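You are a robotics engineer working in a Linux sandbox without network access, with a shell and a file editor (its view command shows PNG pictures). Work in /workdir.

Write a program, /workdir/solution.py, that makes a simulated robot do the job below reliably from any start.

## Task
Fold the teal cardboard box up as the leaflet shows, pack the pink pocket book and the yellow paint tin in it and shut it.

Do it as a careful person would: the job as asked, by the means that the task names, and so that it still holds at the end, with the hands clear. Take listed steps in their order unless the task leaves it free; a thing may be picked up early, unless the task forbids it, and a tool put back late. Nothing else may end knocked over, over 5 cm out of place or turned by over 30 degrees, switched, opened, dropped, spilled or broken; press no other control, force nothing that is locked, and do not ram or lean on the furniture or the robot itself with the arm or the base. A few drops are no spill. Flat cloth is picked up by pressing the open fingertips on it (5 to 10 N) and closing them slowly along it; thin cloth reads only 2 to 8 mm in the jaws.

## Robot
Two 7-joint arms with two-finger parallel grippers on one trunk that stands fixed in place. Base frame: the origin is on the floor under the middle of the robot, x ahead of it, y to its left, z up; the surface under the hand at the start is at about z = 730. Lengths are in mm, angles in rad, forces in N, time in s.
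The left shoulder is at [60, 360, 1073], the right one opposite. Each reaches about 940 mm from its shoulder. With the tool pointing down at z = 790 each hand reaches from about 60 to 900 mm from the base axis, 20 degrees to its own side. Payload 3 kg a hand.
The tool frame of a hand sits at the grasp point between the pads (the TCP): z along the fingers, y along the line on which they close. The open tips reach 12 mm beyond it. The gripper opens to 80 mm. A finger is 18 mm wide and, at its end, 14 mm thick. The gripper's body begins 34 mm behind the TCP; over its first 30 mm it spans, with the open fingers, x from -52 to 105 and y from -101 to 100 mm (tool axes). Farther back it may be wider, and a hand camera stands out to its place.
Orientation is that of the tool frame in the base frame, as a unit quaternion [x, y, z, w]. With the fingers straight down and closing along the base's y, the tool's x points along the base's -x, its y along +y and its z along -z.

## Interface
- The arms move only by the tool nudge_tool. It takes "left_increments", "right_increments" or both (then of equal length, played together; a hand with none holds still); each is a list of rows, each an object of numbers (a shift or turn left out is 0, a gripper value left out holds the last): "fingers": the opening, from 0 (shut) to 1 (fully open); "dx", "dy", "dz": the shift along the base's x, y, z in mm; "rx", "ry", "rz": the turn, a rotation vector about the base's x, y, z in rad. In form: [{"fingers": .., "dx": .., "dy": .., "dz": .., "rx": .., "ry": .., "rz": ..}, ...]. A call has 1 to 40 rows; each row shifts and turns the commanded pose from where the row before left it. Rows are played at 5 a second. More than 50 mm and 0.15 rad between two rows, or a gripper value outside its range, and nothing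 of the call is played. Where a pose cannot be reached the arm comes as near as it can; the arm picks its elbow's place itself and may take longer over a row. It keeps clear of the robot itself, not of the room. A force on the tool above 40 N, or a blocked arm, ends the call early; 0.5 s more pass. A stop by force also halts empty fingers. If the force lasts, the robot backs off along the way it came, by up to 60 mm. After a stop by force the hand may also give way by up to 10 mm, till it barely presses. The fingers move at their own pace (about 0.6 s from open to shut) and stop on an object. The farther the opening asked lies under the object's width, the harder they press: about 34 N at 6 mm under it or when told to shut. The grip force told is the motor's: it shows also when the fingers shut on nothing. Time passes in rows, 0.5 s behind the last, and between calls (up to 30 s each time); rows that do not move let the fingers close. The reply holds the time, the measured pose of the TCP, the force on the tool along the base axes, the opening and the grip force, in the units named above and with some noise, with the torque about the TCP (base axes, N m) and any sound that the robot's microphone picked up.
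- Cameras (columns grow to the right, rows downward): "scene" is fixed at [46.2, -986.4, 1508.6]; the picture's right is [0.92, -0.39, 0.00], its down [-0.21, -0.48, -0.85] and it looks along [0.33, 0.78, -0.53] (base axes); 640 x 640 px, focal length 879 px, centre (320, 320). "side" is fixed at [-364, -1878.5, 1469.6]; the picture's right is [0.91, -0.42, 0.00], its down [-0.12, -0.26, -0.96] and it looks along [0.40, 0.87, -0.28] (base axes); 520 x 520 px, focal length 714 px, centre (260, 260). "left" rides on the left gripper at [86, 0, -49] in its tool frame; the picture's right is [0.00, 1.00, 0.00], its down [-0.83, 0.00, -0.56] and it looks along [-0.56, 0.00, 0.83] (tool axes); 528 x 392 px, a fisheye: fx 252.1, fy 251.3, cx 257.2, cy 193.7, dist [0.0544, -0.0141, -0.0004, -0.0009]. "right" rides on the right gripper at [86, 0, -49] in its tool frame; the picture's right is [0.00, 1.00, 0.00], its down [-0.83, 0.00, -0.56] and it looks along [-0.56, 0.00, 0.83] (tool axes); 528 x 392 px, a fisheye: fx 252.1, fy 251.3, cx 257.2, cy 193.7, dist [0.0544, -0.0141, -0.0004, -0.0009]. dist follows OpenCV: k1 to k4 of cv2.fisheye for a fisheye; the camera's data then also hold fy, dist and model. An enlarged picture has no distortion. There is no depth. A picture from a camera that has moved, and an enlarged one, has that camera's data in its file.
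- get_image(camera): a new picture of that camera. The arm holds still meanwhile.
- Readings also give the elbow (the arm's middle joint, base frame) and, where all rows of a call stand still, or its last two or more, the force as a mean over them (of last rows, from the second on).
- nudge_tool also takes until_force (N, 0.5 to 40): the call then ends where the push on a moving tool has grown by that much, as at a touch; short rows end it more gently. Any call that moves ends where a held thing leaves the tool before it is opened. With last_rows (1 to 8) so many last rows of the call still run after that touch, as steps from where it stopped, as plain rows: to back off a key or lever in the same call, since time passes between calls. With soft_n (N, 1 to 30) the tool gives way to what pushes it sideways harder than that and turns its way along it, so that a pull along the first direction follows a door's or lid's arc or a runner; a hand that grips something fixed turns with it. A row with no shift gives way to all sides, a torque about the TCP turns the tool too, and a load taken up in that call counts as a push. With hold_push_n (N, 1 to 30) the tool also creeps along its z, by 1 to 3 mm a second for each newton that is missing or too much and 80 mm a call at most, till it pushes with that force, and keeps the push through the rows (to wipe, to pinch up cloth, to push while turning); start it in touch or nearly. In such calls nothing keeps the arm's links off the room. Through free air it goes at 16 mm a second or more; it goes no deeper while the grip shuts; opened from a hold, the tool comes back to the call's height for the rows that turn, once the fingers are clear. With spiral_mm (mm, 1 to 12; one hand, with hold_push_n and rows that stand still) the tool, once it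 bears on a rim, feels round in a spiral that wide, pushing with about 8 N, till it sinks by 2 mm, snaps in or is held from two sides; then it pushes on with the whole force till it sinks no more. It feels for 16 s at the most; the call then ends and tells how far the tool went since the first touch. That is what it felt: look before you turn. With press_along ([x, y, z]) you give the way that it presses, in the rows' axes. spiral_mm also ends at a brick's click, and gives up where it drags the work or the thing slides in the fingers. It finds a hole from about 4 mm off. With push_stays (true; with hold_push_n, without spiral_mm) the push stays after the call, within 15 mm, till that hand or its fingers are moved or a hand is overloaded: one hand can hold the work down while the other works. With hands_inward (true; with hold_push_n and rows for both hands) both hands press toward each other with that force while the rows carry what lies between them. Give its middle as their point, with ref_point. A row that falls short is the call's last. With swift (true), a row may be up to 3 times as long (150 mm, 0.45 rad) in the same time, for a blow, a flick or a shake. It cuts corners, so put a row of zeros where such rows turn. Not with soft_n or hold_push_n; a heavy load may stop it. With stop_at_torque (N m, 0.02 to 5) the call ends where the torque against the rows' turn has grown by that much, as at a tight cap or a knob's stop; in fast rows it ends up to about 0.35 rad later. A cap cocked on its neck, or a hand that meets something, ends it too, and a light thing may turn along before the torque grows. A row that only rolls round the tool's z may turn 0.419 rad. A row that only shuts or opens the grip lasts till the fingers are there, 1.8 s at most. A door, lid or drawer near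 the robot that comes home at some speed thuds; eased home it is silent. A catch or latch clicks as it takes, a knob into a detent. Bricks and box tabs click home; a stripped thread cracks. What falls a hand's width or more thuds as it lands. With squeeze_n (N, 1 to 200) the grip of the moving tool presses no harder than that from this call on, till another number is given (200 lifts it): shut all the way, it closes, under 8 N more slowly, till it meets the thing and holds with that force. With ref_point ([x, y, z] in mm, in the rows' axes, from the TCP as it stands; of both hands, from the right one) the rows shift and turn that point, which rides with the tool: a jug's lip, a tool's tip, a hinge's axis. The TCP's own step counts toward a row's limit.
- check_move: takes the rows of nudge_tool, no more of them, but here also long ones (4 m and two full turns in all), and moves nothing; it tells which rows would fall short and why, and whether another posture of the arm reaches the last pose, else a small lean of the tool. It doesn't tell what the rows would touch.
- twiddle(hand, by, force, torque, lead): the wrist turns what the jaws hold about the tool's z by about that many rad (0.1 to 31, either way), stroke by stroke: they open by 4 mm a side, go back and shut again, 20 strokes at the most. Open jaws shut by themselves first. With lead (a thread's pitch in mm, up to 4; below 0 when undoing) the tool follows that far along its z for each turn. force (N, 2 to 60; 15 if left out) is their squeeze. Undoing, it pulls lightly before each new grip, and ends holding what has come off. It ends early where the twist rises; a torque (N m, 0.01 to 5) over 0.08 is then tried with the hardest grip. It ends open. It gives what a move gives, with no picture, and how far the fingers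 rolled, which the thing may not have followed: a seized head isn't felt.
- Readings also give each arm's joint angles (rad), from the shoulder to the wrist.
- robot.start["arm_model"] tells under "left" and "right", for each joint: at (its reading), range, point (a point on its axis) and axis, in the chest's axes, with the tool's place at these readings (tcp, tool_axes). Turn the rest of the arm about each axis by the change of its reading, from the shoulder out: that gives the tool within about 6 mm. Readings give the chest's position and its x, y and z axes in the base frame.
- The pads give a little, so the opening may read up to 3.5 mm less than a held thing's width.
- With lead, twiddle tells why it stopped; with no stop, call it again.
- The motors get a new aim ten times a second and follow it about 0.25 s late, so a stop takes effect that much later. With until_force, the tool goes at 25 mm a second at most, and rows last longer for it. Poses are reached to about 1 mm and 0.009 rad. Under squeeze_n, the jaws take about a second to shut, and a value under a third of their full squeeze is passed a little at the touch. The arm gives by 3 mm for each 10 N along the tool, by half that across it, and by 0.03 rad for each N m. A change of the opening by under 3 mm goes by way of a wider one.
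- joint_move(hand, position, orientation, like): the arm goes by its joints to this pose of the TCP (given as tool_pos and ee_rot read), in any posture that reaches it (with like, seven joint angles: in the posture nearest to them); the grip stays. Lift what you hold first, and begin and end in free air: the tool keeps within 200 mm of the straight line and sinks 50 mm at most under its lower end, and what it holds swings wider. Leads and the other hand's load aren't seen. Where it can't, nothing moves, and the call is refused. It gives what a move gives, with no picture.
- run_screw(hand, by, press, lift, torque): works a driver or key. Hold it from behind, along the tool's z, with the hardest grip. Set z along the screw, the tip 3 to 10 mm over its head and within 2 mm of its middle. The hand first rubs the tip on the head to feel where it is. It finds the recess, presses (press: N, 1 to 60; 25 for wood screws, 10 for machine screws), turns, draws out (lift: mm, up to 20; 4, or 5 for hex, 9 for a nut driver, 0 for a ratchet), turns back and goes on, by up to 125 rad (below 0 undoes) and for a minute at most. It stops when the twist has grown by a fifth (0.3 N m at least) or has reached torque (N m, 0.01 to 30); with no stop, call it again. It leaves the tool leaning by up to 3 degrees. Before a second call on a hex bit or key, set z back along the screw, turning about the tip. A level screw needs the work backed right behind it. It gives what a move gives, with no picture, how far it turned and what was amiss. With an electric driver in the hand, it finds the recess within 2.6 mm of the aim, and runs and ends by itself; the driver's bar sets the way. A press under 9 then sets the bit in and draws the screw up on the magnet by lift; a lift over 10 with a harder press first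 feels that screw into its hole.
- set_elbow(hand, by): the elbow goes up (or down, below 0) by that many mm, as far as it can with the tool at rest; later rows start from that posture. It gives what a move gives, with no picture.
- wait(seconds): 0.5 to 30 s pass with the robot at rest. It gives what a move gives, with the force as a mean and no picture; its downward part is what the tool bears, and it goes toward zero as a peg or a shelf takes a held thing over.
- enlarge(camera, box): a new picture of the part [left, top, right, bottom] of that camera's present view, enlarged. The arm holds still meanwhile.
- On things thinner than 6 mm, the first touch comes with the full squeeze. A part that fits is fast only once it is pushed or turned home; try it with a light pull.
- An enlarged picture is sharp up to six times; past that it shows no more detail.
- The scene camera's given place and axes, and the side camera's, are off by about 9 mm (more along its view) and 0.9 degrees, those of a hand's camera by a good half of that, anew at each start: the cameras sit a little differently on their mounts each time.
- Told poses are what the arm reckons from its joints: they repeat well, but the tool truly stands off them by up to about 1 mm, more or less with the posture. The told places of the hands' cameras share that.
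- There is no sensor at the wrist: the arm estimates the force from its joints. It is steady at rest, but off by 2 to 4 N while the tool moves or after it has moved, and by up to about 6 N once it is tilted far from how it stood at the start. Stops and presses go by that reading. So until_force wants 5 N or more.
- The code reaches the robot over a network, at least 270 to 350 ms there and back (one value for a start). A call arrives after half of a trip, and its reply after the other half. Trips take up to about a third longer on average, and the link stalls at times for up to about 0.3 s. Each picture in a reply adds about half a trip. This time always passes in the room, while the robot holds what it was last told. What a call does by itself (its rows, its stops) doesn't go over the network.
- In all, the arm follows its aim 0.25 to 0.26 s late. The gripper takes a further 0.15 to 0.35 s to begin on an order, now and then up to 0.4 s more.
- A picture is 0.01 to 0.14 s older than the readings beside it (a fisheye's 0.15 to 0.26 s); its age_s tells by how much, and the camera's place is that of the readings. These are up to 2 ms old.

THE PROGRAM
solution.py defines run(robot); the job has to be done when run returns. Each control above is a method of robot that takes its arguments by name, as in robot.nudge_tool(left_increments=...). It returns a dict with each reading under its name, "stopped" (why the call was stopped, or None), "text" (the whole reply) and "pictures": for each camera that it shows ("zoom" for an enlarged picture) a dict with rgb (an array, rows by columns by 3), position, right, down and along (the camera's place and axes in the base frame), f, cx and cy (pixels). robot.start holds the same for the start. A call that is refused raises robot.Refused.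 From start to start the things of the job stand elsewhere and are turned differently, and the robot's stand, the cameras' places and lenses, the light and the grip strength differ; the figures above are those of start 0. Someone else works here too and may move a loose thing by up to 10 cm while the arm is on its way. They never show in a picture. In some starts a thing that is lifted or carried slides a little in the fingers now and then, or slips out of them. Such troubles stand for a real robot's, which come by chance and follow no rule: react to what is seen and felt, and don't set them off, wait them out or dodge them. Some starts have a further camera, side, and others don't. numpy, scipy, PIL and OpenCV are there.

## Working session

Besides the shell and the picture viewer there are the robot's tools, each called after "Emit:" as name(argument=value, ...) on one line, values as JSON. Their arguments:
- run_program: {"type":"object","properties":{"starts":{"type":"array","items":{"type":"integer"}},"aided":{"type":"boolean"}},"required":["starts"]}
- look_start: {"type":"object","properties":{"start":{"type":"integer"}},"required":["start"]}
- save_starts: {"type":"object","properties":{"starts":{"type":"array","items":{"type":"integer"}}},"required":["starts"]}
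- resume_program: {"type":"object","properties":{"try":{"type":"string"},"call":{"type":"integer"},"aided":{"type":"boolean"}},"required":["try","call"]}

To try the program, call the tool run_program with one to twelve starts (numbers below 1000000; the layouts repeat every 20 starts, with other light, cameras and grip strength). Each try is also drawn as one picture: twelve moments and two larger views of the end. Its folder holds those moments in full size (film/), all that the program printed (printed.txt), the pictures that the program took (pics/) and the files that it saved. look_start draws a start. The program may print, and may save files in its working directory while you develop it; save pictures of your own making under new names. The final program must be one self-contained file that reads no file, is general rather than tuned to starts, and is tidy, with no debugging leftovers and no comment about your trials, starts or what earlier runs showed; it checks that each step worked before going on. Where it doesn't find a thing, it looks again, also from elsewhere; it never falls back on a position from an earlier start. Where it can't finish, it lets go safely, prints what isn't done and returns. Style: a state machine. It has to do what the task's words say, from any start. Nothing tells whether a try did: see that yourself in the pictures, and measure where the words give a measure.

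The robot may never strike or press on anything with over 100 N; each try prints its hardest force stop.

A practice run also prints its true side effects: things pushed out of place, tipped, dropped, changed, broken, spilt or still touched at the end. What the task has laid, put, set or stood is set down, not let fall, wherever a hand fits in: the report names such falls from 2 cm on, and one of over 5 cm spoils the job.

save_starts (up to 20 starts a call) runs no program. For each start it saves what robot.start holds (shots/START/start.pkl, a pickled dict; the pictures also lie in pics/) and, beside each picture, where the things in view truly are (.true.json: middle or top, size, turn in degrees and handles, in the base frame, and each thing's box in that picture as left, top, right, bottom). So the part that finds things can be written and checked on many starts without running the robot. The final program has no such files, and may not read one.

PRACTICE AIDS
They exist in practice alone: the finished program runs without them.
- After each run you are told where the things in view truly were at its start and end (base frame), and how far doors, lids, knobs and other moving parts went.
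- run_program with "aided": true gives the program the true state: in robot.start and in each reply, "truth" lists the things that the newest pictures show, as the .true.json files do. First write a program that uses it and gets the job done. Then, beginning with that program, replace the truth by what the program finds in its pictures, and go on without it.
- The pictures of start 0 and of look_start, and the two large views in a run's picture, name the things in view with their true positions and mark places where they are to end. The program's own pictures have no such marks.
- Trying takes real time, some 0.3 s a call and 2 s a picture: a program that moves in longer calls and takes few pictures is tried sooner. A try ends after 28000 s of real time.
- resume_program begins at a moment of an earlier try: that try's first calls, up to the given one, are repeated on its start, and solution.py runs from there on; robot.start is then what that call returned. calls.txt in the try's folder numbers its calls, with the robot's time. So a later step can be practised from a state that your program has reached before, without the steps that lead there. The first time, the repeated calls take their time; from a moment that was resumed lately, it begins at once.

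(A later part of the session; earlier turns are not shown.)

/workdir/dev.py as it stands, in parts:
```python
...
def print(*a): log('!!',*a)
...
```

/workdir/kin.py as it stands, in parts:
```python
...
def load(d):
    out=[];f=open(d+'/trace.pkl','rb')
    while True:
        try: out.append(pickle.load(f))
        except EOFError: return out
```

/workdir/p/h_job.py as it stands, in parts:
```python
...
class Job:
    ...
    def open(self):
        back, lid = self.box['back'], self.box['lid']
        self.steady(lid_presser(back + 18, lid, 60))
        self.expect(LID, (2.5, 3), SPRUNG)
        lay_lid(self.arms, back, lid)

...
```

```bash
cd /workdir && cat p/h_job.py
```

```text
# ---------------------------------------------------------------- the job

class State(Enum):
    SURVEY = 'find the box'
    INSPECT = 'see how far the box is folded'
    PLACE = 'lay the box square'
    SIDE = 'fold a side wall up'
    EAR = 'fold an ear in'
    ROLL = 'fold the front wall over the ears'
    LATCH = 'press the tabs of the front wall home'
    PRISE = 'prise the rim of the lid off the table'
    BACK = 'fold the back wall up'
    OPEN = 'lay the lid open'
    WING = 'fold a wing of the lid up'
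    FLAP = 'fold the flap of the lid up'
    FIND = 'pack'
    SLIDE = 'slide'
    CARRY = 'carry'
    SHUT = 'shut the lid'
    DONE = 'done'


Step = namedtuple('Step', 'state subject', defaults=((),))
ATTEMPTS = {State.SURVEY: 8, State.INSPECT: 60, State.FIND: 25, State.SLIDE: 12, State.CARRY: 8, State.PLACE: 8}
ASIDE = {State.PRISE: 154, State.BACK: 54, State.WING: 154, State.FLAP: 154, State.FIND: 54, State.SHUT: 54}
BESIDE_BOX = State.SIDE, State.ROLL, State.PRISE, State.BACK, State.WING, State.FLAP    # a finger lands on the table
FRONT_WALL, LID = ('front', 'top', 'inner'), ('back', 'lid')
ROLLED = {'front': 89.5, 'top': 88, 'inner': 91, ('side', NEAR): 89, ('side', FAR): 89,
          ('ear', NEAR, FRONT): 89.5, ('ear', FAR, FRONT): 89.5}
UNROLLED = [dict(zip(FRONT_WALL, (angle, curl, curl))) for angle in range(0, 61, 4) for curl in (0, 20, 40, 55)
            if angle > 36 or not curl]
SPRUNG = [(back, back / 10 + lid) for back in range(0, 55, 3) for lid in (0, 12, 30)]


def describe(step):
    return ' the '.join([step.state.value] + [part.name for part in step.subject if isinstance(part, Item)])


class Job:
    """The state machine. Each state does one step and names the next; INSPECT and FIND check the work."""

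    def __init__(self, robot):
        self.arms = Arms(robot)
        self.box = self.table = None
        self.doubted = None         # the box as it was thought to lie when a close look gainsaid that
        self.outcomes = [{}]        # how the last step may have left the folds, the hoped-for way first
        self.tops = {name: [] for name in PANELS}   # how far each panel has been pushed over
        self.latched = False        # whether the tabs of the front wall have clicked and been pressed home
        self.creased = False        # whether the back wall has been seen up; it does not stay so till the lid is shut
        self.spots, self.packed = {}, set()
        self.suspects = set()       # items to look at again, as they may have come to lie in a hand's way
        self.attempts = Counter()

    def run(self, step=Step(State.SURVEY)):
        while step.state is not State.DONE:
            self.attempts[step] += 1
            if self.attempts[step] > ATTEMPTS.get(step.state, 5):
                return self.give_up(step)
            try:
                step = getattr(self, step.state.name.lower())(*step.subject) or Step(State.INSPECT)
            except (Trouble, self.arms.robot.Refused) as trouble:
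                print(f'Could not {describe(step)}: {trouble}. Looking again.')
                if isinstance(trouble, Blocked) and step.state in BESIDE_BOX:
                    self.suspects = {BOOK, TIN}
                step = Step(State.INSPECT if self.box and step.state is not State.INSPECT else State.SURVEY)
        print('The box is folded, packed and shut.')

    def give_up(self, step):
        with suppress(Trouble, self.arms.robot.Refused):
            self.let_go(120)
        steps = [step] + ([rest for rest, done in self.checklist() if not done] if self.box else [])
        print('Not done:', '; '.join(dict.fromkeys(map(describe, steps))) + '.')

    # ---- looking and deciding

    def let_go(self, height=80):
        """Open hands that pinch, and lift both off the work; if they are hindered, part them."""
        arms = self.arms
        widths = {hand: arms.aimed(hand).width or min(80, arms.measured(hand).width + 22) for hand in (FRONT, BACK)}
        arms.go({hand: [arms.shifted(hand, 0, width=width)] * 4
                 for hand, width in widths.items() if not arms.aimed(hand).width})
        try:
            arms.go({hand: arms.rise(hand, height) for hand in widths if arms.aimed(hand).place[2] < height - 8})
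        except Trouble:
            arms.go({hand: [arms.shifted(hand, (0, 30 * hand, 10), 4)] for hand in widths})
            raise

    def stand(self, poses):
        """Bring the hands through free air to these poses, turning each wrist the way its range allows."""
        self.let_go()
        ways = {}
        for hand, pose in poses.items():
            start = self.arms.aimed(hand)
            first, last = (wrap(hand * np.degrees(np.arctan2(axes[1, 0], axes[0, 0])) - 140) + 140
                           for axes in (start.axes, pose.axes))
            between = pose._replace(place=(start.place + pose.place) / 2, axes=aim(hand * (first + last) / 2))
            ways[hand] = [between, pose] if abs(last - first) > 150 else [pose]
        self.arms.go(ways)

    def headroom(self):
        """How high the box may stand."""
        if self.box and any('back' in outcome for outcome in self.outcomes):
            return 175
        return self.box.corners()[:, 2].max(initial=TABLE_Z + WALL_TOP) - TABLE_Z if self.box else WALL_TOP

    def overlook(self, box):
        """Pictures of the box from above its two ends, near enough not to see a raised flap edge on."""
        self.arms.frame = ROOM
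        x, z = max(box['x'], 490), max(170, self.headroom() + 35)
        ys = {hand: np.clip(hand * box['y'] + 204, 60, 150) if self.tops['flap'] else 150 for hand in (RIGHT, LEFT)}
        poses = {hand: Pose(vec(x, hand * y, z), abreast(hand, 0), 80) for hand, y in ys.items()}
        if self.arms.aimed(RIGHT).place[2] > self.arms.aimed(LEFT).place[2] + 150:
            self.stand({LEFT: poses[LEFT]})
        self.stand(poses)
        return self.arms.views()

    def survey(self):
        arms = self.arms
        arms.frame = ROOM
        farther = (self.attempts[Step(State.SURVEY)] - 1) % 2
        self.stand({hand: Pose(vec(490 + 40 * farther, 150 * hand, 300), abreast(hand, 0), 80) if self.box
                    else Pose(vec(330 + 90 * farther, 190 * hand, 350), aim(180, 12), 80) for hand in (RIGHT, LEFT)})
        views = arms.views()
        if self.box:
            yaws = self.box['yaw'] + np.arange(-60, 61, 3)
            found = [search_box(views, self.box.changed(outcome), yaws) for outcome in (self.outcomes[0], {})]
        else:
            found = [search_box(views, ROOM, range(-180, 180, 3))]
            self.table = survey_table(views)
        if not (any(found) and self.table):
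            raise Trouble('it is not in view')
        box = max((fit_box(views, box, POSE_DOUBT) for box in found if box), key=lambda fit: fit[1])[0]
        self.box = box if self.box else self.calibrate(box, views)
        for item in (BOOK, TIN):
            spots = [spot for view in views if (spot := locate(view, item, self.table))]
            self.spots[item] = max(spots, key=lambda spot: spot.whole, default=None)

    def calibrate(self, box, views):
        """Find how the cameras sit on the hands, from pictures of the flat blank taken far and near."""
        arms = self.arms
        views += self.overlook(box)
        arms.frame = box.changed({'yaw': box['yaw'] - wrap(box['yaw'], 180)})
        x = min(0, self.table.far - 120 - box['x'])
        arms.go({hand: [Pose(vec(x - 10 + 30 * hand, 90 * hand, 110), abreast(hand), 80)] for hand in (FRONT, BACK)})
        views += arms.views()
        mounts = dict(arms.mounts)
        box, share = fit_box(views, box, POSE_DOUBT, mounts, (16, 12, 7, 4, 2))
        if share < 0.7:
            raise Trouble('the pictures of it do not agree')
        arms.mounts, self.table = mounts, survey_table(views[:4]) or self.table
        return box

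    def fold_doubts(self, box):
        """The panels that may have turned in the last step, each with about how far."""
        for name, panel in PANELS.items():
            if box['front'] > 80 and name in ROLLED:
                continue
            if any(name in outcome for outcome in self.outcomes):
                yield name, 3
            elif name[0] == 'ear' and box[panel.parent] > 60 and box[name] < 30:
                yield name, 2
            elif box[name]:
                yield name, 1

    def inspect(self):
        views = self.overlook(self.box)
        hoped = self.box.changed(self.outcomes[0])
        doubt = {**POSE_DOUBT, 'back': 2} if self.creased and hoped['back'] < 15 else POSE_DOUBT
        box = fit_box(views, hoped, doubt, reaches=(18, 10, 5, 3))[0]
        box = likeliest(views, [self.box.changed({**{name: box[name] for name in doubt}, **outcome})
                                for outcome in self.outcomes])
        box, share = fit_box(views, box, {**POSE_DOUBT, **dict(self.fold_doubts(box))}, reaches=(4, 2))
        if share < 0.3 or self.stray(views, box) > 1100:
            raise Trouble('it is not where it was')
        self.box = self.arms.frame = box
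        self.outcomes = [{}]
        self.creased |= box['back'] > 42 - 8 * self.attempts[Step(State.BACK)]
        if box['back'] < 15:
            self.packed = {item for item in self.packed
                           if any((spot := locate(view, item, self.table)) and in_box(spot, box) for view in views)}
        return self.next_step()

    def stands(self, panel, least):
        """Whether the panel rests at that angle; a little less will do for one that was pushed over again."""
        return self.box[panel] > least - 6 * len(self.tops[panel][1:])

    def folds(self):
        """The folding steps in their order, each with whether the box shows it done."""
        box = self.box
        rolled, raised = box['front'] > 80, box['back'] + box['lid'] > 13
        shutting = raised and self.attempts[Step(State.SHUT)] > 0
        yield Step(State.SIDE, (NEAR,)), rolled or box['side', NEAR] > 30
        yield Step(State.SIDE, (FAR,)), rolled or box['side', FAR] > 65
        for side in (NEAR, FAR):
            begun = any(box['ear', side, end] > 30 for side in (NEAR, FAR) for end in (FRONT, BACK))
            yield Step(State.SIDE, (side,)), rolled or self.stands(('side', side), 76 if begun else 82)
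        for side, end in (FAR, FRONT), (FAR, BACK), (NEAR, BACK), (NEAR, FRONT):
            yield Step(State.EAR, (side, end)), (rolled and end == FRONT) or self.stands(('ear', side, end), 78)
        yield Step(State.ROLL), rolled
        yield Step(State.LATCH), rolled and self.latched
        yield Step(State.PRISE), raised or self.creased or box['flap'] > 15
        yield Step(State.BACK), raised or self.creased
        yield Step(State.OPEN), shutting or not raised
        for side in (NEAR, FAR):
            yield Step(State.WING, (side,)), shutting or self.stands(('wing', side), 90.5)
        yield Step(State.FLAP), shutting or self.stands('flap', 70)

    def folded(self):
        return all(done for _, done in self.folds())

    def checklist(self):
        box = self.box
        if box['back'] < 15 and not self.folded():
            for item, spot in self.spots.items():
                hinders = item in self.suspects or spot and in_the_way(item, spot, work_pose(box, self.table))
                yield Step(State.FIND, (item,)), not hinders
        yield from self.folds()
        for item in (BOOK, TIN):
            yield Step(State.FIND, (item,)), item in self.packed
        yield Step(State.SHUT), box['back'] > 74 and box['back'] + box['lid'] > 173

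    def next_step(self):
        """The first step that is not done, or the laying of the box for it."""
        box, step = self.box, next((step for step, done in self.checklist() if not done), Step(State.DONE))
        if step.state is State.FIND and not self.folded() or step.state is State.OPEN or box['back'] > 15:
            return step
        lifts = step.state in (State.SIDE, State.WING) and box[(step.state.name.lower(), *step.subject)] < 15
        side, aside = step.subject[0] if lifts else 0, ASIDE.get(step.state)
        least, most = leeway(self.table, side)
        handy = least < box['x'] < most and distance(box, work_pose(box, self.table, side, aside)) < 25
        return step if handy else Step(State.PLACE, (side, aside))

    def approach(self, poses, left=38, right=34):
        """Bring the hands over the box, splayed that far, and make sure that it has not been moved meanwhile."""
        for hand in poses:
            self.arms.splay(hand, left if self.arms.arm(hand) == 'left' else right)
        self.stand(poses)
        self.confirm()

    def stray(self, views, box):
        """How much card shows beside the box. A lid that stands ajar is too near one camera to be foretold there."""
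        areas = [stray_card(view, box, self.table) for view in views]
        return min(areas) if 13 < box['back'] + box['lid'] < 150 else max(areas)

    def confirm(self, leniency=1):
        """Make sure that the box lies where it was seen, more leniently if the last doubt was groundless."""
        views = self.arms.views()
        box, share = fit_box(views, self.box, POSE_DOUBT, reaches=(8, 4))
        if self.doubted and np.linalg.norm(self.doubted.origin - self.box.origin) < 3:
            leniency = 3
        moved = max(0.2 / (share + 0.01), distance(box, self.box) / 5, self.stray(views, box) / 800) > leniency
        self.doubted = self.box if moved else None
        if moved:
            raise Trouble('the box seems to have moved')

    def expect(self, names, hoped, others):
        self.outcomes = [dict(zip(names, np.atleast_1d(angles))) for angles in [hoped, *others]]

    def top(self, panel, usual, rest):
        """How far to push a panel over for it to rest at that angle; farther if it fell short before."""
        short, tops = rest - self.box[panel], self.tops[panel]
        tops.append(min(tops[-1] + short / SPRING_BACK, usual + 8) if tops and short < 20 else usual)
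        self.expect([panel], rest, range(-6, 106, 6))
        return tops[-1]

    # ---- folding

    def place(self, side, aside):
        arms, box, goal = self.arms, self.box, work_pose(self.box, self.table, side, aside)
        first, second, twist = (42, 238, 12) if box['front'] > 15 else (-106, 170, 0)
        tips = {FRONT: (Tip(aim(180), AJAR), first), BACK: (Tip(turn(Z, twist) @ abreast(BACK, 8), AJAR), second)}
        self.approach({hand: tip.at((0, y, 80)) for hand, (tip, y) in tips.items()}, 30, 34)
        arms.go({hand: tip.land((0, y, CARD), 4) for hand, (tip, y) in tips.items()})
        shift, angle = box.from_base(goal.origin), box.mirror * (goal['yaw'] - box['yaw'])
        shift += np.clip(shift, -SLACK, SLACK) * X
        arms.go({hand: dragging(arms.aimed(hand), shift / CLING, angle / CLING) for hand in tips})
        self.box = goal

    def crease(self, panel, *splays, **manner):
        """Hold the box down, and raise the panel if it lies flat. Gives its crease and its angle."""
        crease = Crease(self.arms, panel)
        self.approach(crease.hover(), *splays)
        crease.hold()
        if self.box[panel] > 15:
            return crease, self.box[panel]
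        self.expect([panel], 0, range(6, 50, 6))
        if not crease.pick(**manner) and panel != 'front':
            raise Trouble('the finger slid off its edge')
        return crease, 24

    def side(self, side):
        panel = 'side', side
        if self.box[panel] > 15 and self.box['side', -side] > 65:
            crease = Crease(self.arms, panel)
            self.approach({**crease.hover(), -crease.hand: wall_grip(-crease.hand, -side, 62, 32)})
            grip_wall(self.arms, -crease.hand, -side)
            self.arms.go({-crease.hand: [self.arms.shifted(-crease.hand, -4 * Z, 2)]})
            crease.fold(self.box[panel], self.top(panel, 153, 86), 10)
        else:
            crease, start = self.crease(panel)
            self.expect([panel], 46 if side == NEAR else 76, range(0, 90, 6))
            crease.fold(start, *((96, 0) if side == NEAR else (140, 8)))

    def ear(self, side, end):
        poses = {end: ear_finger(side, end, -15, 62, 8), -end: wall_grip(-end, side, 62, 32)}
        self.approach(poses, 35 + 3 * side, 35 - 5 * side)
        grip_wall(self.arms, -end, side)
        fold_ear(self.arms, side, end, self.top(('ear', side, end), 155, 86))

    def roll(self):
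        crease, _ = self.crease('front', 30, 25, top=45, preloads=(3.5, 6))
        self.outcomes = [ROLLED] + UNROLLED
        arms, curl = self.arms, self.box['top'] + self.box['inner']
        arms.clicks, self.latched = 0, False
        if curl < 70:
            curl_front(arms, crease, self.box['front'])
        else:
            recurl_front(arms, self.box['front'], curl)
        arms.go({BACK: arms.rise(BACK, 75) + [arms.shifted(BACK, (120, 30, 70))]})
        pinch_front(arms)

    def latch(self):
        self.approach({FRONT: Tip(aim(180), 1).at((0, -73, 90))}, 30, 25)
        self.outcomes = [ROLLED] + UNROLLED
        if not self.arms.clicks:
            self.arms.go({FRONT: [pad(-51, 65, 33, 4, 0)] * 3})
            pinch_front(self.arms)
        latch_front(self.arms)
        self.latched = self.arms.clicks > 0

    def prise(self):
        self.crease('flap', 30, 38)
        self.expect(['flap'], 20, range(0, 50, 6))

    def steady(self, hover, splays=(26, 31)):
        """Bring the BACK hand to that pose, and hold the box by the top of its front wall with the other."""
        brace = Tip(abreast(FRONT, 18), 78, MIDDLE)
        self.approach({FRONT: brace.at((96, -80, 85)), BACK: hover}, *splays[::self.box.mirror])
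        self.arms.go({FRONT: brace.land((96, -75.2, WALL_TOP + 1), 7)})

    def back(self):
        self.steady(rim_finger(0, 238, height=60))
        self.expect(LID, (40.5, 4), SPRUNG)
        raise_back(self.arms, self.box['flap'])

    def open(self):
        back, lid = self.box['back'], self.box['lid']
        self.steady(lid_presser(back + 18, lid, 60))
        self.expect(LID, (2.5, 3), SPRUNG)
        lay_lid(self.arms, back, lid)

    def wing(self, side):
        crease, start = self.crease(('wing', side), 37, 31)
        crease.fold(start, self.top(('wing', side), 163, 94), 6)

    def flap(self):
        crease, start = self.crease('flap', 30, 38)
        crease.tip = Tip(aim(180, 6, 6), AJAR).flank(-Y)
        crease.fold(start, self.top('flap', 135, 78), 6)

    def shut(self):
        hover = wing_grip(0, 26, 74) if self.box['back'] < 15 else Pose(vec(18, 290, 210), abreast(BACK, 0), 30)
        self.steady(hover, (35, 33))
        self.expect(LID, (88, 93), [(back, lid) for back in range(0, 91, 4) for lid in (0, 45)]
                    + [(back, lid) for back in (55, 70, 88) for lid in range(30, 91, 3)])
        if self.box['back'] < 15:
            lift_lid(self.arms)
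        swing_lid(self.arms)
        tuck_flap(self.arms)

    # ---- packing

    def neighbour(self, item):
        """Points that cover the other item."""
        other = TIN if item is BOOK else BOOK
        return footprint(other, self.spots[other]) if self.spots[other] else np.empty((0, 3))

    def sight(self, item):
        """Look for the item with the left hand's camera, noting the other item too if it shows."""
        view = self.arms.view(LEFT)
        for thing in (BOOK, TIN):
            spot = locate(view, thing, self.table)
            if spot and np.isfinite(self.box.cast(spot.place + 10 * Z, -Z[None])[0]):
                spot = locate(view, thing, self.table, CARD)
            if thing is item or spot and spot.whole:
                self.spots[thing] = spot
        return self.spots[item]

    def search(self, item):
        """Look down from over the place where the item was last seen, then from over the rest of the table."""
        arms, table, spot = self.arms, self.table, self.spots[item]
        if arms.frame is not ROOM:
            arms.frame = ROOM
            arms.splay(LEFT, -5)
            self.stand({RIGHT: Pose(vec(330, -225, 400), aim(180, 12), 80)})
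        places = [(table.near + x, y) for x in (150, 330) for y in (table.left, 150, -50)]
        for attempt in range(9):
            x, y = spot.place[:2] if spot else places[attempt % len(places)]
            place = vec(max(x, 440), min(y + 60, table.left - 170), self.headroom() + 100)
            self.stand({LEFT: Pose(place + attempt % 3 * vec(35, -10, 15), SIDEWAYS, 80)})
            spot = self.sight(item)
            if spot and spot.whole:
                return spot
        raise Trouble('it is not in view')

    def find(self, item):
        self.suspects.discard(item)
        spot = self.search(item)
        if not self.folded():
            return in_the_way(item, spot, work_pose(self.box, self.table)) and Step(State.SLIDE, (item,))
        if in_slot(item, spot, self.box):
            self.packed.add(item)
            return TIN not in self.packed and Step(State.FIND, (TIN,))
        near = in_box(spot, self.box) and not askew(spot, self.box)
        handy = graspable(item, spot, self.box, self.table, self.neighbour(item))
        return Step(State.CARRY if handy and not near else State.SLIDE, (item,))

    def close_in(self, item, tip):
        """Hover over the item and measure it from there. Gives None if it has been moved meanwhile."""
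        before = self.spots[item]
        self.stand({LEFT: tip.at(ROOM.from_base(before.place) + 66 * Z, width=80)})
        spot = self.sight(item)
        if spot and not spot.whole and self.attempts[Step(State.FIND, (item,))] > 3:
            spot = before if gap(spot.place[None], footprint(item, before, -12)) < 8 else None
        stayed = spot and spot.whole and np.linalg.norm(spot.place - before.place) < 12
        return spot if stayed and abs(wrap(spot.yaw - before.yaw, 180)) < 8 else None

    def slide(self, item):
        arms, box, place = self.arms, self.box, self.spots[item].place
        lean, off_wall = np.interp(reach(place), (220, 310), (20, 4)), np.clip(place[1] + 70 - self.table.left, 0, 21)
        tip = Tip(aim(270, lean), AJAR, MIDDLE - off_wall * X).flank(X)
        if spot := self.close_in(item, tip):
            if in_box(spot, box) and self.folded():
                goal = berth(box, (LANDINGS if askew(spot, box) else SLOTS)[item])
            else:
                box = box if self.folded() else work_pose(box, self.table)
                goal = free_spot(item, spot, box, self.table, self.neighbour(item))
            arms.go({LEFT: tip.land(ROOM.from_base(spot.place) + item.height * Z, 4)})
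            self.spots[item] = goal
            arms.go({LEFT: dragging(arms.aimed(LEFT), (goal.place - spot.place) / CLING)})
        return Step(State.FIND, (item,))

    def carry(self, item):
        arms, spot = self.arms, self.spots[item]
        camera = bearing(spot.place, spot.yaw)
        if spot := self.close_in(item, Tip(aim(camera), 0)):
            tip = Tip(aim(camera + wrap(spot.yaw - camera, 180)), 0)
            place, opening = ROOM.from_base(spot.place), item.width + 16
            grip, lifted = place + GRIP_HEIGHT * Z, vec(*place[:2], self.headroom() + CLEARANCE + GRIP_HEIGHT)
            if arms.go({LEFT: [tip.at(grip, 5, opening)]}, until_force=10):
                raise Trouble('a finger came down on something')
            arms.go({LEFT: [tip.at(grip)] * 4})
            if not holds(arms, LEFT, item):
                raise Trouble('it is not between the fingers')
            try:
                arms.go({LEFT: [tip.at(lifted, 12)]})
                self.stow(item, lifted[2])
            except Trouble:
                if holds(arms, LEFT, item):
                    arms.go({LEFT: arms.rise(LEFT, lifted[2] + TIP) + [tip.at(lifted, 25)]})
                    set_down(arms, LEFT, item, tip, place)
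                raise
        return Step(State.FIND, (item,))

    def stow(self, item, level):
        """Carry the held item into the box, and push it on to its place if the fingers had no room there."""
        arms, box = self.arms, self.box
        tip = Tip(aim(180 + wrap(box['yaw'], 180)), 0)

        def inside(y, height=0):
            return ROOM.from_base(berth(box, y).place) + height * Z

        if holds(arms, LEFT, item):
            arms.go({LEFT: [tip.at(inside(LANDINGS[item], level - CARD), 25)]})
        if not holds(arms, LEFT, item):
            raise Trouble('it slipped out of the fingers')
        self.confirm(leniency=1.5)
        set_down(arms, LEFT, item, tip, inside(LANDINGS[item]))
        self.spots[item] = berth(box, SLOTS[item])
        if LANDINGS[item] != SLOTS[item]:
            tip, behind = Tip(tip.axes, AJAR).flank(-box.axes[:, 1]), LANDINGS[item] + item.width / 2 + 8
            arms.go({LEFT: [tip.at(inside(behind, 50), 10), tip.at(inside(behind, GRIP_HEIGHT), 8),
                            tip.at(inside(SLOTS[item] + item.width / 2, GRIP_HEIGHT), 3),
                            tip.at(inside(behind, GRIP_HEIGHT), 10)]})


def run(robot):
    Job(robot).run()
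```

```bash
cd /workdir && cat p/e_arms.py && cat build.py && cat ed.py && ls src | head -50
```

```text
# ---------------------------------------------------------------- the arms

TIP = 12.2          # from the TCP to the end of a finger
FINGER = 13.5       # thickness of a fingertip
AJAR = 6            # opening of a hand that pushes
FAST = 40           # mm in a row, through free air
ELBOW_ROOM = {LEFT: 390, RIGHT: 450}    # from the robot's middle
USUAL_POSTURE = vec(0.3, 0.3, 0.3, 2.2, 0, 0.7, -0.8)
MIDDLE = vec(0, 0, TIP)
NOSE = vec(-9, 0, TIP)
ROOM = Box({'x': 0, 'y': 0, 'yaw': 0})

Pose = namedtuple('Pose', 'place axes width step', defaults=(None, FAST))


class Trouble(Exception):
    """A step did not go as planned."""


class Blocked(Trouble):
    """A hand could not go on along its way."""


def aim(camera, lean_x=0, lean_y=0):
    """Axes of a hand that points down, its camera on that bearing, its body leaning toward +x and +y."""
    x = vec(cos(camera), sin(camera), 0)
    y = np.cross(x, Z)
    lean = vec(lean_x, lean_y, 0)
    return turn(np.cross(Z, y), lean @ y) @ turn(np.cross(Z, x), lean @ x) @ np.stack([x, y, -Z], 1)


def abreast(hand, lean=12, lean_x=0):
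    """Axes of a hand that turns its flat side to the other hand and leans away from it."""
    return aim(90 * hand, lean_x, lean * hand)


class Tip:
    """A hand's attitude and opening, with the point of its fingertips that meets the work."""

    def __init__(self, axes, width, point=None):
        lowest = vec(-8.3 * np.clip(20 * axes[2, 0], -1, 1), 0, TIP)
        self.axes, self.width, self.point = axes, width, lowest if point is None else point

    def flank(self, toward, thickness=FINGER):
        """The same hand, touching with the outside of the finger that lies that way."""
        aside = np.sign(self.axes[:, 1] @ toward) * (self.width / 2 + thickness)
        return Tip(self.axes, self.width, self.point + aside * Y)

    def at(self, place, step=FAST, width=None):
        width = self.width if width is None else width
        return Pose(vec(*place) - self.axes @ self.point, self.axes, width, step)

    def land(self, place, depth):
        """A way down onto a surface that slows as it nears and ends pressing that deep."""
        stages = (30, FAST), (7, 12), (1, 3), (-depth, 1.5)
        return [self.at(vec(*place) + height * Z, step) for height, step in stages]


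def interpolate(start, goals):
    """One pose for each row of the way through the goals."""
    poses = []
    for goal in goals:
        shift, twist = goal.place - start.place, Rotation.from_matrix(goal.axes @ start.axes.T).as_rotvec()
        count = max(1, int(np.ceil(max(np.linalg.norm(shift) / goal.step, np.linalg.norm(twist) / 0.13))))
        poses += [Pose(start.place + share * shift, cv2.Rodrigues(share * twist)[0] @ start.axes, goal.width)
                  for share in np.arange(1, count + 1) / count]
        start = goal
    return poses


def skeleton(model, angles):
    """Points on an arm's joints, and the pose of its tool, in the chest's frame."""
    axes, shift, points = np.eye(3), 0, []
    for point, axis, change in zip(model['point'], model['axis'], angles - model['at']):
        points.append(axes @ point + shift)
        axes = axes @ turn(axis, np.degrees(change))
        shift = points[-1] - axes @ point
    return points, Pose(axes @ model['tcp'] + shift, axes @ np.transpose(model['tool_axes']))


def posture(model, pose, splay):
    """Joint angles for a pose in the chest's frame, with the wrist swung outward by about that angle."""
    outward, (low, high) = np.sign(model['point'][0][1]), np.transpose(model['range'])

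    def misfit(angles):
        points, tool = skeleton(model, angles)
        wrist = tool.axes[:, :2] @ ((points[5] - tool.place) @ tool.axes[:, :2])
        return np.r_[tool.place - pose.place, 200 * (tool.axes - pose.axes).ravel(),
                     0.1 * (wrist[:2] - np.linalg.norm(wrist) * vec(-cos(splay), outward * sin(splay))),
                     0.3 * max(0, outward * points[3][1] - ELBOW_ROOM[outward]), 0.7 * (angles - USUAL_POSTURE),
                     100 * np.maximum(0, 0.12 - np.minimum(angles - low, high - angles))]

    return least_squares(misfit, USUAL_POSTURE).x


class Arms:
    """Moves the hands through poses given in a frame, which is a box or the ROOM."""

    def __init__(self, robot):
        self.robot, self.readings, self.frame = robot, dict(robot.start), ROOM
        self.models = robot.start['arm_model']
        self.mounts = {arm: np.zeros(6) for arm in ('left', 'right')}
        self.aims = {arm: self.reading(arm) for arm in self.mounts}
        self.clicks = 0

    def call(self, control, **arguments):
        reply = getattr(self.robot, control)(**arguments)
        self.readings.update(reply)
        self.clicks += reply['text'].count('click')
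        return reply

    def arm(self, hand):
        return 'left' if hand * self.frame.mirror == LEFT else 'right'

    def reading(self, arm):
        axes = Rotation.from_quat(self.readings[arm + '_ee_rot']).as_matrix()
        return Pose(vec(*self.readings[arm + '_tool_pos']), axes, self.readings[arm + '_width'])

    def to_base(self, pose):
        axes = self.frame.axes @ pose.axes * (1, self.frame.mirror, 1)
        return pose._replace(place=self.frame.to_base(pose.place), axes=axes)

    def from_base(self, pose):
        axes = self.frame.axes.T @ pose.axes * (1, self.frame.mirror, 1)
        return pose._replace(place=self.frame.from_base(pose.place), axes=axes)

    def aimed(self, hand):
        return self.from_base(self.aims[self.arm(hand)])

    def measured(self, hand):
        return self.from_base(self.reading(self.arm(hand)))

    def touch(self, hand, tip):
        pose = self.measured(hand)
        return pose.place + pose.axes @ tip.point

    def force(self, hand):
        return vec(*self.readings[self.arm(hand) + '_force']) @ self.frame.axes

    def shifted(self, hand, shift, step=FAST, width=None):
        pose = self.aimed(hand)
        return Pose(pose.place + shift, pose.axes, pose.width if width is None else width, step)

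    def rise(self, hand, height, width=None):
        """A way straight up off the work, slow at first, to that height or more."""
        lift = max(12, height - self.aimed(hand).place[2])
        return [self.shifted(hand, 12 * Z, 4, width), self.shifted(hand, lift * Z, 25, width)]

    def rows(self, arm, poses):
        rows = []
        for pose in poses:
            last, self.aims[arm] = self.aims[arm], pose
            twist = Rotation.from_matrix(pose.axes @ last.axes.T).as_rotvec()
            values = map(float, [*(pose.place - last.place), *twist, np.clip(pose.width / 80, 0, 1)])
            rows.append(dict(zip(('dx', 'dy', 'dz', 'rx', 'ry', 'rz', 'fingers'), values)))
        return rows

    def go(self, ways, patience=4, **options):
        """Move each hand through its poses, taking the way up again after a passing stop.

        Gives True if the way ended early at a touch that until_force asked for.
        """
        paths = {self.arm(hand): interpolate(self.aims[self.arm(hand)], map(self.to_base, way))
                 for hand, way in ways.items()}
        stuck_with = np.inf
        while any(paths.values()):
            left = max(map(len, paths.values()))
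            paths = {arm: path + path[-1:] * (left - len(path)) for arm, path in paths.items()}
            rows = {arm + '_increments': self.rows(arm, path[:40]) for arm, path in paths.items()}
            reply = self.call('nudge_tool', **rows, **options)
            halt = re.search(r'stopped in row (\d+)|\(row (\d+):.*short by', reply['text'])
            if not (halt or reply['stopped']):
                paths = {arm: path[40:] for arm, path in paths.items()}
                continue
            played = min(int(halt[1] or halt[2]) if halt else 40, left) - 1
            paths = {arm: paths[arm][played:] if arm in paths else [pose] for arm, pose in self.aims.items()}
            self.aims = {arm: self.reading(arm)._replace(width=path[0].width) for arm, path in paths.items()}
            if 'until_force' in options:
                return True
            brushed = 'left the tool' in reply['text']
            if patience <= 0 or not brushed and left - played >= stuck_with:
                raise Blocked(reply['stopped'] or 'a pose is out of reach')
            patience, stuck_with = patience - (0.5 if brushed else 1), left - played
            returns = {arm: interpolate(self.aims[arm], [path[0]._replace(step=5)]) for arm, path in paths.items()}
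            count = max(map(len, returns.values()))
            paths = {arm: (returns[arm] + path[:1] * count)[:count] + path[1:] for arm, path in paths.items()}
        return False

    def splay(self, hand, angle):
        """Swing the wrist outward by that angle, if it is far from it. The hand must be well clear of things."""
        arm = self.arm(hand)
        pose = self.aims[arm]
        like = posture(self.models[arm], pose._replace(place=pose.place - self.readings['chest position']), angle)
        if np.abs(like - self.readings[arm + '_joint angles']).max() > 0.1:
            with suppress(self.robot.Refused):
                reply = self.call('joint_move', hand=arm, position=pose.place.tolist(), like=like.tolist(),
                                  orientation=Rotation.from_matrix(pose.axes).as_quat().tolist())
                if reply['stopped']:
                    self.aims = {arm: self.reading(arm)._replace(width=old.width) for arm, old in self.aims.items()}
                    raise Trouble(reply['stopped'])

    def wait(self, seconds):
        self.call('wait', seconds=seconds)

    def view(self, hand):
        arm = self.arm(hand)
        picture = self.call('get_image', camera=arm)['pictures'][arm]
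        return View(arm, picture, self.reading(arm), self.mounts[arm])

    def views(self):
        return [self.view(FRONT), self.view(BACK)]
"""build.py [final] [from=RUN:CALL] [until=STATE,..] [limit=n] [x=file]"""
import sys,glob,pickle,base64
o=dict(a.split('=') if '=' in a else (a,1) for a in sys.argv[1:])
s=''.join(open(f).read() for f in sorted(glob.glob('/workdir/p/*.py')))
if 'final' not in o:
    saved=None;n=0
    if 'from' in o:
        d,n=o['from'].split(':');n=int(n);f=open(glob.glob('/workdir/runs/%s*'%d if '_' not in d else '/workdir/runs/'+d)[0]+'/states.pkl','rb')
        try:
            while True:
                k,st=pickle.load(f)
                if k==n: saved=base64.b64encode(pickle.dumps(st)).decode()
        except EOFError: pass
        assert saved
    s+='\nSAVED=%r\nN0=%d\nUNTIL=%r\nLIMIT=%s\n'%(saved,n,o.get('until','').split(','),o.get('limit',9))+open('/workdir/dev.py').read()
    if 'x' in o: s+=open('/workdir/src/%s.py'%o['x']).read()
open('/workdir/solution.py','w').write(s);compile(s,'solution.py','exec')
def sub(f,a,b):
    f='/workdir/'+f;s=open(f).read();assert s.count(a)==1,(f,a,s.count(a));open(f,'w').write(s.replace(a,b))
def between(f,a,b,new):
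    f='/workdir/'+f;s=open(f).read();assert s.count(a)==1,(f,a,s.count(a));i=s.index(a);j=s.index(b,i+len(a)) if b else len(s);open(f,'w').write(s[:i]+new+s[j:])
A,B,C,D,E,F,G,H=['p/%s.py'%n for n in 'a_head b_box c_view d_room e_arms f_fold g_pack h_job'.split()]
b1.py
b2.py
b3.py
b4.py
back1.py
buckle.py
d1.py
e1.py
e10.py
e11.py
e12.py
e13.py
e14.py
e15.py
e16.py
e17.py
e18.py
e19.py
e2.py
e20.py
e21.py
e22.py
e23.py
e24.py
e25.py
e26.py
e3.py
e4.py
e5.py
e6.py
e7.py
e8.py
e9.py
lost.py
s1.py
s2.py
s3.py
s4.py
s5.py
stale.py
susp.py
xlib.py
ylib.py
```

```bash
cd /workdir && cat dev.py && cat src/lost.py && cat b.sh s.sh c.sh && ls runs | tail -8 && cat runs/101_start3013/printed.txt | head -60
```

```text
# ================================================================ development harness
import pickle,base64,time,traceback,builtins
np.set_printoptions(precision=1,suppress=True,linewidth=220)
LOG=open('log.txt','w');TRACE=open('trace.pkl','wb');STATES=open('states.pkl','wb')
def log(*a): builtins.print(*a,file=LOG,flush=True)
def print(*a): log('!!',*a)
def short(n): return n[:2] if isinstance(n,str) else n[0][0]+''.join('NF'[(n[1]+1)//2])+(''.join('fb'[(n[2]+1)//2]) if len(n)>2 else '')
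def truebox(T):
    T={k.replace('teal cardboard box','').strip() or 'box':v for k,v in T.items()}
    if 'box' not in T: return None
    b=T['box'];M={'left side':(-81.5,0),'right side':(81.5,0),'front wall':(0,-76.6),'back wall':(0,76.7)}
    if abs(T.get('back wall',{}).get('now',9))<2:
        M['lid']=(0,124.6)
        if abs(T.get('lid',{}).get('now',9))<2: M['lid flap']=(0,267.6)
    if abs(T.get('front wall',{}).get('now',9))<1: M['wall top']=(0,-124.6);M['inner wall']=(0,-131.3)
    a=np.array([0j]+[complex(*M[k]) for k in M if k in T]);q=np.array([complex(*b['centre'][:2])]+[complex(*T[k]['pivot'][:2]) for k in M if k in T])
    e=np.sum((q-q.mean())*np.conj(a-a.mean()))+3000*np.exp(1j*np.radians(b['yaw']));e/=abs(e);o=q.mean()-e*a.mean()
    st={'x':o.real,'y':o.imag,'yaw':np.degrees(np.angle(e))};m=1 if e.real>0 else -1
    N={'front wall':'front','wall top':'top','inner wall':'inner','back wall':'back','lid':'lid','lid flap':'flap'}
    for w,s in(('left',-m),('right',m)): N.update({w+' side':('side',s),w+' front ear':('ear',s,-1),w+' back ear':('ear',s,1),w+' lid wing':('wing',s)})
    for k,n in N.items():
        if k in T: st[n]=T[k]['now']
    st['tilt']=b['tilt'];st['z']=b['centre'][2]-731
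    return st
class Halt(BaseException): pass
class Spy:
    def __init__(s,robot):
        s.robot=robot;s.start=robot.start;s.Refused=robot.Refused;s.n=N0;s.T={};s.tb={};s.shown={};s.job=None;s.note(robot.start)
    def note(s,r):
        T={t['name']:t for t in r.get('truth',[])};s.T.update(T);s.tb.update(truebox(T) or {})
    def __getattr__(s,name):
        def call(**k):
            r=getattr(s.robot,name)(**k);s.n+=1;s.note(r);A=s.job.arms
            pickle.dump((name,k,{**{a:b for a,b in r.items() if a!='pictures'},'n':s.n}),TRACE);TRACE.flush()
            if name in('nudge_tool','wait','set_elbow','joint_move'):
                A.readings.update(r);o='  %d'%s.n
                for h in(FRONT,BACK):
                    if k.get('hand')==A.arm(h): o+=' JM %s %s dq %.2f t%.0f'%(k['hand'],vec(*r[k['hand']+'_joint angles']),np.abs(vec(*k['like'])-r[k['hand']+'_joint angles']).max(),r['clock'])
                    if A.arm(h)+'_increments' in k or np.abs(A.force(h)).max()>5:
                        o+=' %s%s e%s F%s w%.0f'%('fb'[h>0],np.round(A.measured(h).place).astype(int),A.measured(h).place-A.aimed(h).place,np.round(A.force(h)).astype(int),A.measured(h).width)
                ch={n:v for n,v in s.tb.items() if abs(v-s.shown.get(n,0))>.9};s.shown.update(ch)
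                ex=[l for l in r['text'].split('\n') if not l.startswith(('left_','right_','left joints','right joints','clock','chest','head','stops so','hardest','taken'))]
                log(re.sub(r'\[ +','[',re.sub(r'(?<=\S)  +',' ',o)),'|',*['%s=%.*f'%(short(n),n in('back','lid') and abs(v)<10,v) for n,v in ch.items()],*['## '+l[:170] for l in ex if l])
            return r
        return call
def plain(o):
    if isinstance(o,Item): return ('@item',o.name)
    if isinstance(o,State): return ('@state',o.name)
    if isinstance(o,Box): return ('@box',o.state)
    if isinstance(o,tuple) and hasattr(o,'_fields'): return ('@nt',type(o).__name__,tuple(map(plain,o)))
    if isinstance(o,dict): return type(o)({plain(k):plain(v) for k,v in o.items()})
    if isinstance(o,(list,tuple,set)): return type(o)(map(plain,o))
    return o
def unplain(o):
    if isinstance(o,tuple) and o and isinstance(o[0],str) and o[0][0]=='@':
        return {'@item':lambda:BOOK if o[1]==BOOK.name else TIN,'@state':lambda:State[o[1]],'@box':lambda:Box(o[1]),'@nt':lambda:globals()[o[1]](*map(unplain,o[2]))}[o[0]]()
    if isinstance(o,dict): return type(o)({unplain(k):unplain(v) for k,v in o.items()})
    if isinstance(o,(list,tuple,set)): return type(o)(map(unplain,o))
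    return o
_fit=fit_box
def fit_box(views,box,doubt,*a,**k):
    t=time.process_time();b,share=_fit(views,box,doubt,*a,**k)
    log('    fit %d share %.2f moved %.1f (%.1fs)'%(len(doubt),share,distance(b,box),time.process_time()-t));return b,share
_stray=stray_card
def stray_card(*a):
    s=_stray(*a)
    if s>600: log('!! stray',s)
    return s
def snap(job,tag,cam='scene',at=(0,0,20),half=150):
    from PIL import Image
    A=job.arms;c=A.call('get_image',camera=cam)['pictures'][cam];d=job.box.to_base(vec(*at))-c['position'];z=d@c['along']
    k=half*c['f']/z;W=c['rgb'].shape[1];u=np.clip(d@c['right']/z*c['f']+c['cx'],k,W-k);v=np.clip(d@c['down']/z*c['f']+c['cy'],k,W-k)
    Image.fromarray(A.call('enlarge',camera=cam,box=[int(u-k),int(v-k),int(u+k),int(v+k)])['pictures']['zoom']['rgb']).save('s%03d_%s.png'%(A.robot.n,tag))
def run(robot):
    global JOB
    spy=Spy(robot);step=Step(State.SURVEY)
    if SAVED:
        step,J,A=unplain(pickle.loads(base64.b64decode(SAVED)));spy.start={**A['readings'],**robot.start}
    JOB=job=spy.job=Job(spy)
    if SAVED: vars(job).update(J);vars(job.arms).update(A);job.attempts[step]-=1
    def wrapped(state):
        f=getattr(job,state.name.lower())
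        def g(*a):
            A={k:v for k,v in vars(job.arms).items() if k!='robot'};A['readings']={k:v for k,v in A['readings'].items() if k not in('pictures','truth')}
            pickle.dump((spy.n,plain((Step(state,a),{k:v for k,v in vars(job).items() if k!='arms' and not callable(v)},A))),STATES);STATES.flush()
            log('== %d t=%.0f %s %s'%(spy.n,job.arms.readings['clock'],state.name,[getattr(x,'name',x) for x in a] or ''))
            if state.name in UNTIL or (state.name not in('INSPECT','FIND') and job.attempts[Step(state,a)]>LIMIT+2*(state.name in('SIDE','SLIDE','PLACE'))): raise Halt
            r=f(*a);b=job.box
            if state.name in('INSPECT','SURVEY'):
                T=spy.tb
                log('   seen',*['%s=%.1f'%(short(n),v)+('(%+.1f)'%wrap(v-T[n]) if n in T and abs(wrap(v-T[n]))>(.6 if n in('x','y','yaw') else 1.5) else '') for n,v in b.state.items() if v or abs(T.get(n,0))>2],'elb',np.round(vec(*job.arms.readings['left_elbow'])[1]),np.round(vec(*job.arms.readings['right_elbow'])[1]))
                if state.name=='SURVEY': log('   table',vec(*job.table[:4]),'goal',work_pose(b,job.table).origin,[(s and (s.place[:2],round(s.yaw),s.whole)) for s in job.spots.values()])
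            if state.name=='FIND':
                s=job.spots[a[0]];t=spy.T.get({BOOK:'pink ',TIN:'yellow '}[a[0]]+a[0].name)
                log('   spot',s.place,'in box',b.from_base(s.place),'yaw %.1f'%wrap(s.yaw-b['yaw'],180),t and ('err',s.place[:2]-t['centre'][:2],round(wrap(s.yaw-t['yaw'],180),1),t['tilt']))
            return r
        setattr(job,state.name.lower(),g)
    for state in State:
        if state is not State.DONE: wrapped(state)
    try:
        if 'experiment' in globals(): experiment(job)
        else: job.run(step)
    except Halt: log('halted')
    except Exception: log(traceback.format_exc())
def experiment(job):
    b=job.box;job.box=b.changed({'x':b['x']+50,'y':b['y']-40,'yaw':b['yaw']+10});job.run(Step(State.INSPECT))
#!/bin/bash
# b.sh RUN : only what is unusual
cd /workdir; ./s.sh $1 | python3 -c "
import sys,re
for l in sys.stdin:
    head,rest=l.split(':',1);o=[];seen=set()
    for t in re.split(r' (?=\d+[A-Z]{3})',rest.strip()):
        n=re.match(r'\d+([^>({ ]*)',t)[1];t=t.replace('{left}','',0 if 'ROLL' not in t else 9).replace('{touch}','',1).replace('{cc}','').replace(' !! The box is folded, packed and shut.',' OK')
        big=[e for e in re.findall(r'\(([+-][\d.]+)\)',t) if abs(float(e))>9]
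        if '{' in t or '!!' in t or big or 'halt' in t or 'Error' in t or 'SHUT' in n or (n in seen and not re.match('SIDE|FIND',n)): o.append(t)
        seen.add(n)
    print(head[5:],*o)"
#!/bin/bash
# s.sh RUNGLOB [fromcall] : terse summary of the logs
cd /workdir; for d in runs/$1*; do echo -n "#### ${d#runs/} $(tail -1 $d/calls.txt | cut -d' ' -f1-2):"; grep -E '^==|^!!|##|^   (seen|table|spot)|^halted|Error|^  File' $d/log.txt | python3 -c "
import sys,re
last={};n=0;N=int('${2:-0}')
for l in sys.stdin:
    l=l.rstrip()
    if l.startswith('=='): n=int(l.split()[1])
    if l.startswith('   seen'):
        o=[]
        for k,v,e in re.findall(r'(\w+)=(-?[\d.]+)(\([^)]*\))?',l):
            if e and (abs(float(e[1:-1]))<(2.5 if k in('x','y') else 1 if k=='ya' else 8 if float(v)==0 else 4) or k in('to','in')): e=''
            if e or abs(float(v)-last.get(k,0))>(8 if k[0]=='e' else 5) and k not in('to','in'): o.append('%s%.0f%s'%('' if not e and k[0] in'ew' else k,float(v),e))
            last[k]=float(v)
        if n>=N and o: print('>'+','.join(o),end='')
    elif n<N or 'INSPECT' in l: pass
    elif l.startswith('=='): print(' '+re.sub(r' t=\d+|[][,\x27 ]|None|pocket|paint','',l[3:].replace('-1','-').replace('[1','[+').replace(' 1]','+')).strip(),end='')
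    elif '##' in l:
        m=re.search(r'limit at (\d+)',l)
        print('{%s}'%(m[1]+'N' if m else 'left' if 'left the tool' in l else 'touch' if 'as much' in l else 'c'*l.count('click') if 'click' in l else l.split()[0]+l[l.index('##')+2:][:130]),end='')
    elif l.startswith('   spot'):
        m=re.search(r'in box \[(.*?)\] yaw (\S+)',l);print('(%.0f,%.0f,%.0f)'%(*map(float,m[1].split()[:2]),float(m[2])),end='')
    elif l.startswith('   table'): pass
    else: print(' '+l[:150].replace('. Looking again.',''),end='')
print()"; done
#!/bin/bash
# c.sh RUN from to : the log between two calls
cd /workdir; awk -v a=$2 -v b=$3 '/^  [0-9]/{n=$1} n>=a && n<=b' runs/$1/log.txt | cut -c1-${W:-230}
100_start3013
100_start3015
100_start3016
101_start3008
101_start3010
101_start3013
102_start3013
103_start3013
```

```bash
cd /workdir && cat > /tmp/g.py <<'E'
import pickle,sys,glob,numpy as np
for d in sorted(glob.glob('runs/101*')+glob.glob('runs/103*')+glob.glob('runs/09[5-8]*')):
    try: f=open(d+'/trace.pkl','rb')
    except: continue
    T=[]
    try:
        while True: T.append(pickle.load(f))
    except EOFError: pass
    g=[t for t in T if t[0]=='get_image']
    print(d,len(T),list(g[0][2].keys()) if g else None); break
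E
python3 /tmp/g.py; ./s.sh 101_start3013 150; ./s.sh 103
```

```text
runs/095_start106 31 ['stopped', 'text', 'taken', 'truth', 'n']
#### 101_start3013 394 973.8:>fr51,y-40 157ROLL{left}{left}{cc}>fr90 179LATCH 188PLACE0154>x582,y-151 199PRISE>fl20 212PLACE054>x573,y-52 223BACK>ba39,li6 237OPEN>ba1 249PLACE-154>x580,y-154 261WING->94,x574 278WING+>94 293FLAP>fl66(-8.8) 306FLAP>fl82 318PLACE054>x580,y-51 329FINDbook(138,413,-19) 333CARRYbook{touch} 344FINDbook(4,-32,0) 347FINDtin(19,516,-13) 349SLIDEtin 353FINDtin(20,465,-13) 356CARRYtin{touch} 366FINDtin(3,44,-1) 372SHUT>ba84,li90,eNb84(-5.9) !! The box is folded, packed and shut.
#### 103_start3013 420 1022.3: 223BACK{231 left hand out of reach, approached as far as the arm can: row 12 (row 12: the arm would meet the other arm; short by 9.0 mm and 0}{232 left hand out of reach, approached as far as the arm can: row 1 (row 1: the arm would meet the other arm; short by 4.0 mm and 0.0} !! Could not fold the back wall up: a pose is out of reach>fr90,ba39,li16(+4.0),fl20,sN89,90,83,sF89,90,eFb86(-4.2),x580,y-61 236FINDbook(136,425,-18) !! stray 3750>li16(+5.1),y-82 243FINDtin(11,549,-13) !! stray 3325 249OPEN !! stray 8100 !! Could not lay the lid open: the box seems to have moved !! stray 5575 !! stray 2000 !! Could not see how far the box is folded: it is not where it was 257SURVEY>x604(+25.1),y-100(+2.6)>x578 264OPEN>ba0,li5 276PLACE-154>y-150 287WING->94,x571 304WING+>93 319FLAP>fl67(-9.0) 332FLAP>fl83 344PLACE054>x582,y-54 355FINDbook(141,414,-20) 359CARRYbook{touch} 370FINDbook(3,-32,-0) 373FINDtin(23,520,-14) 375SLIDEtin 379FINDtin(23,467,-14) 382CARRYtin{touch} 392FINDtin(3,42,-0) 398SHUT>ba89,li88(-5.4),eNb83(-6.0) !! The box is folded, packed and shut.
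```

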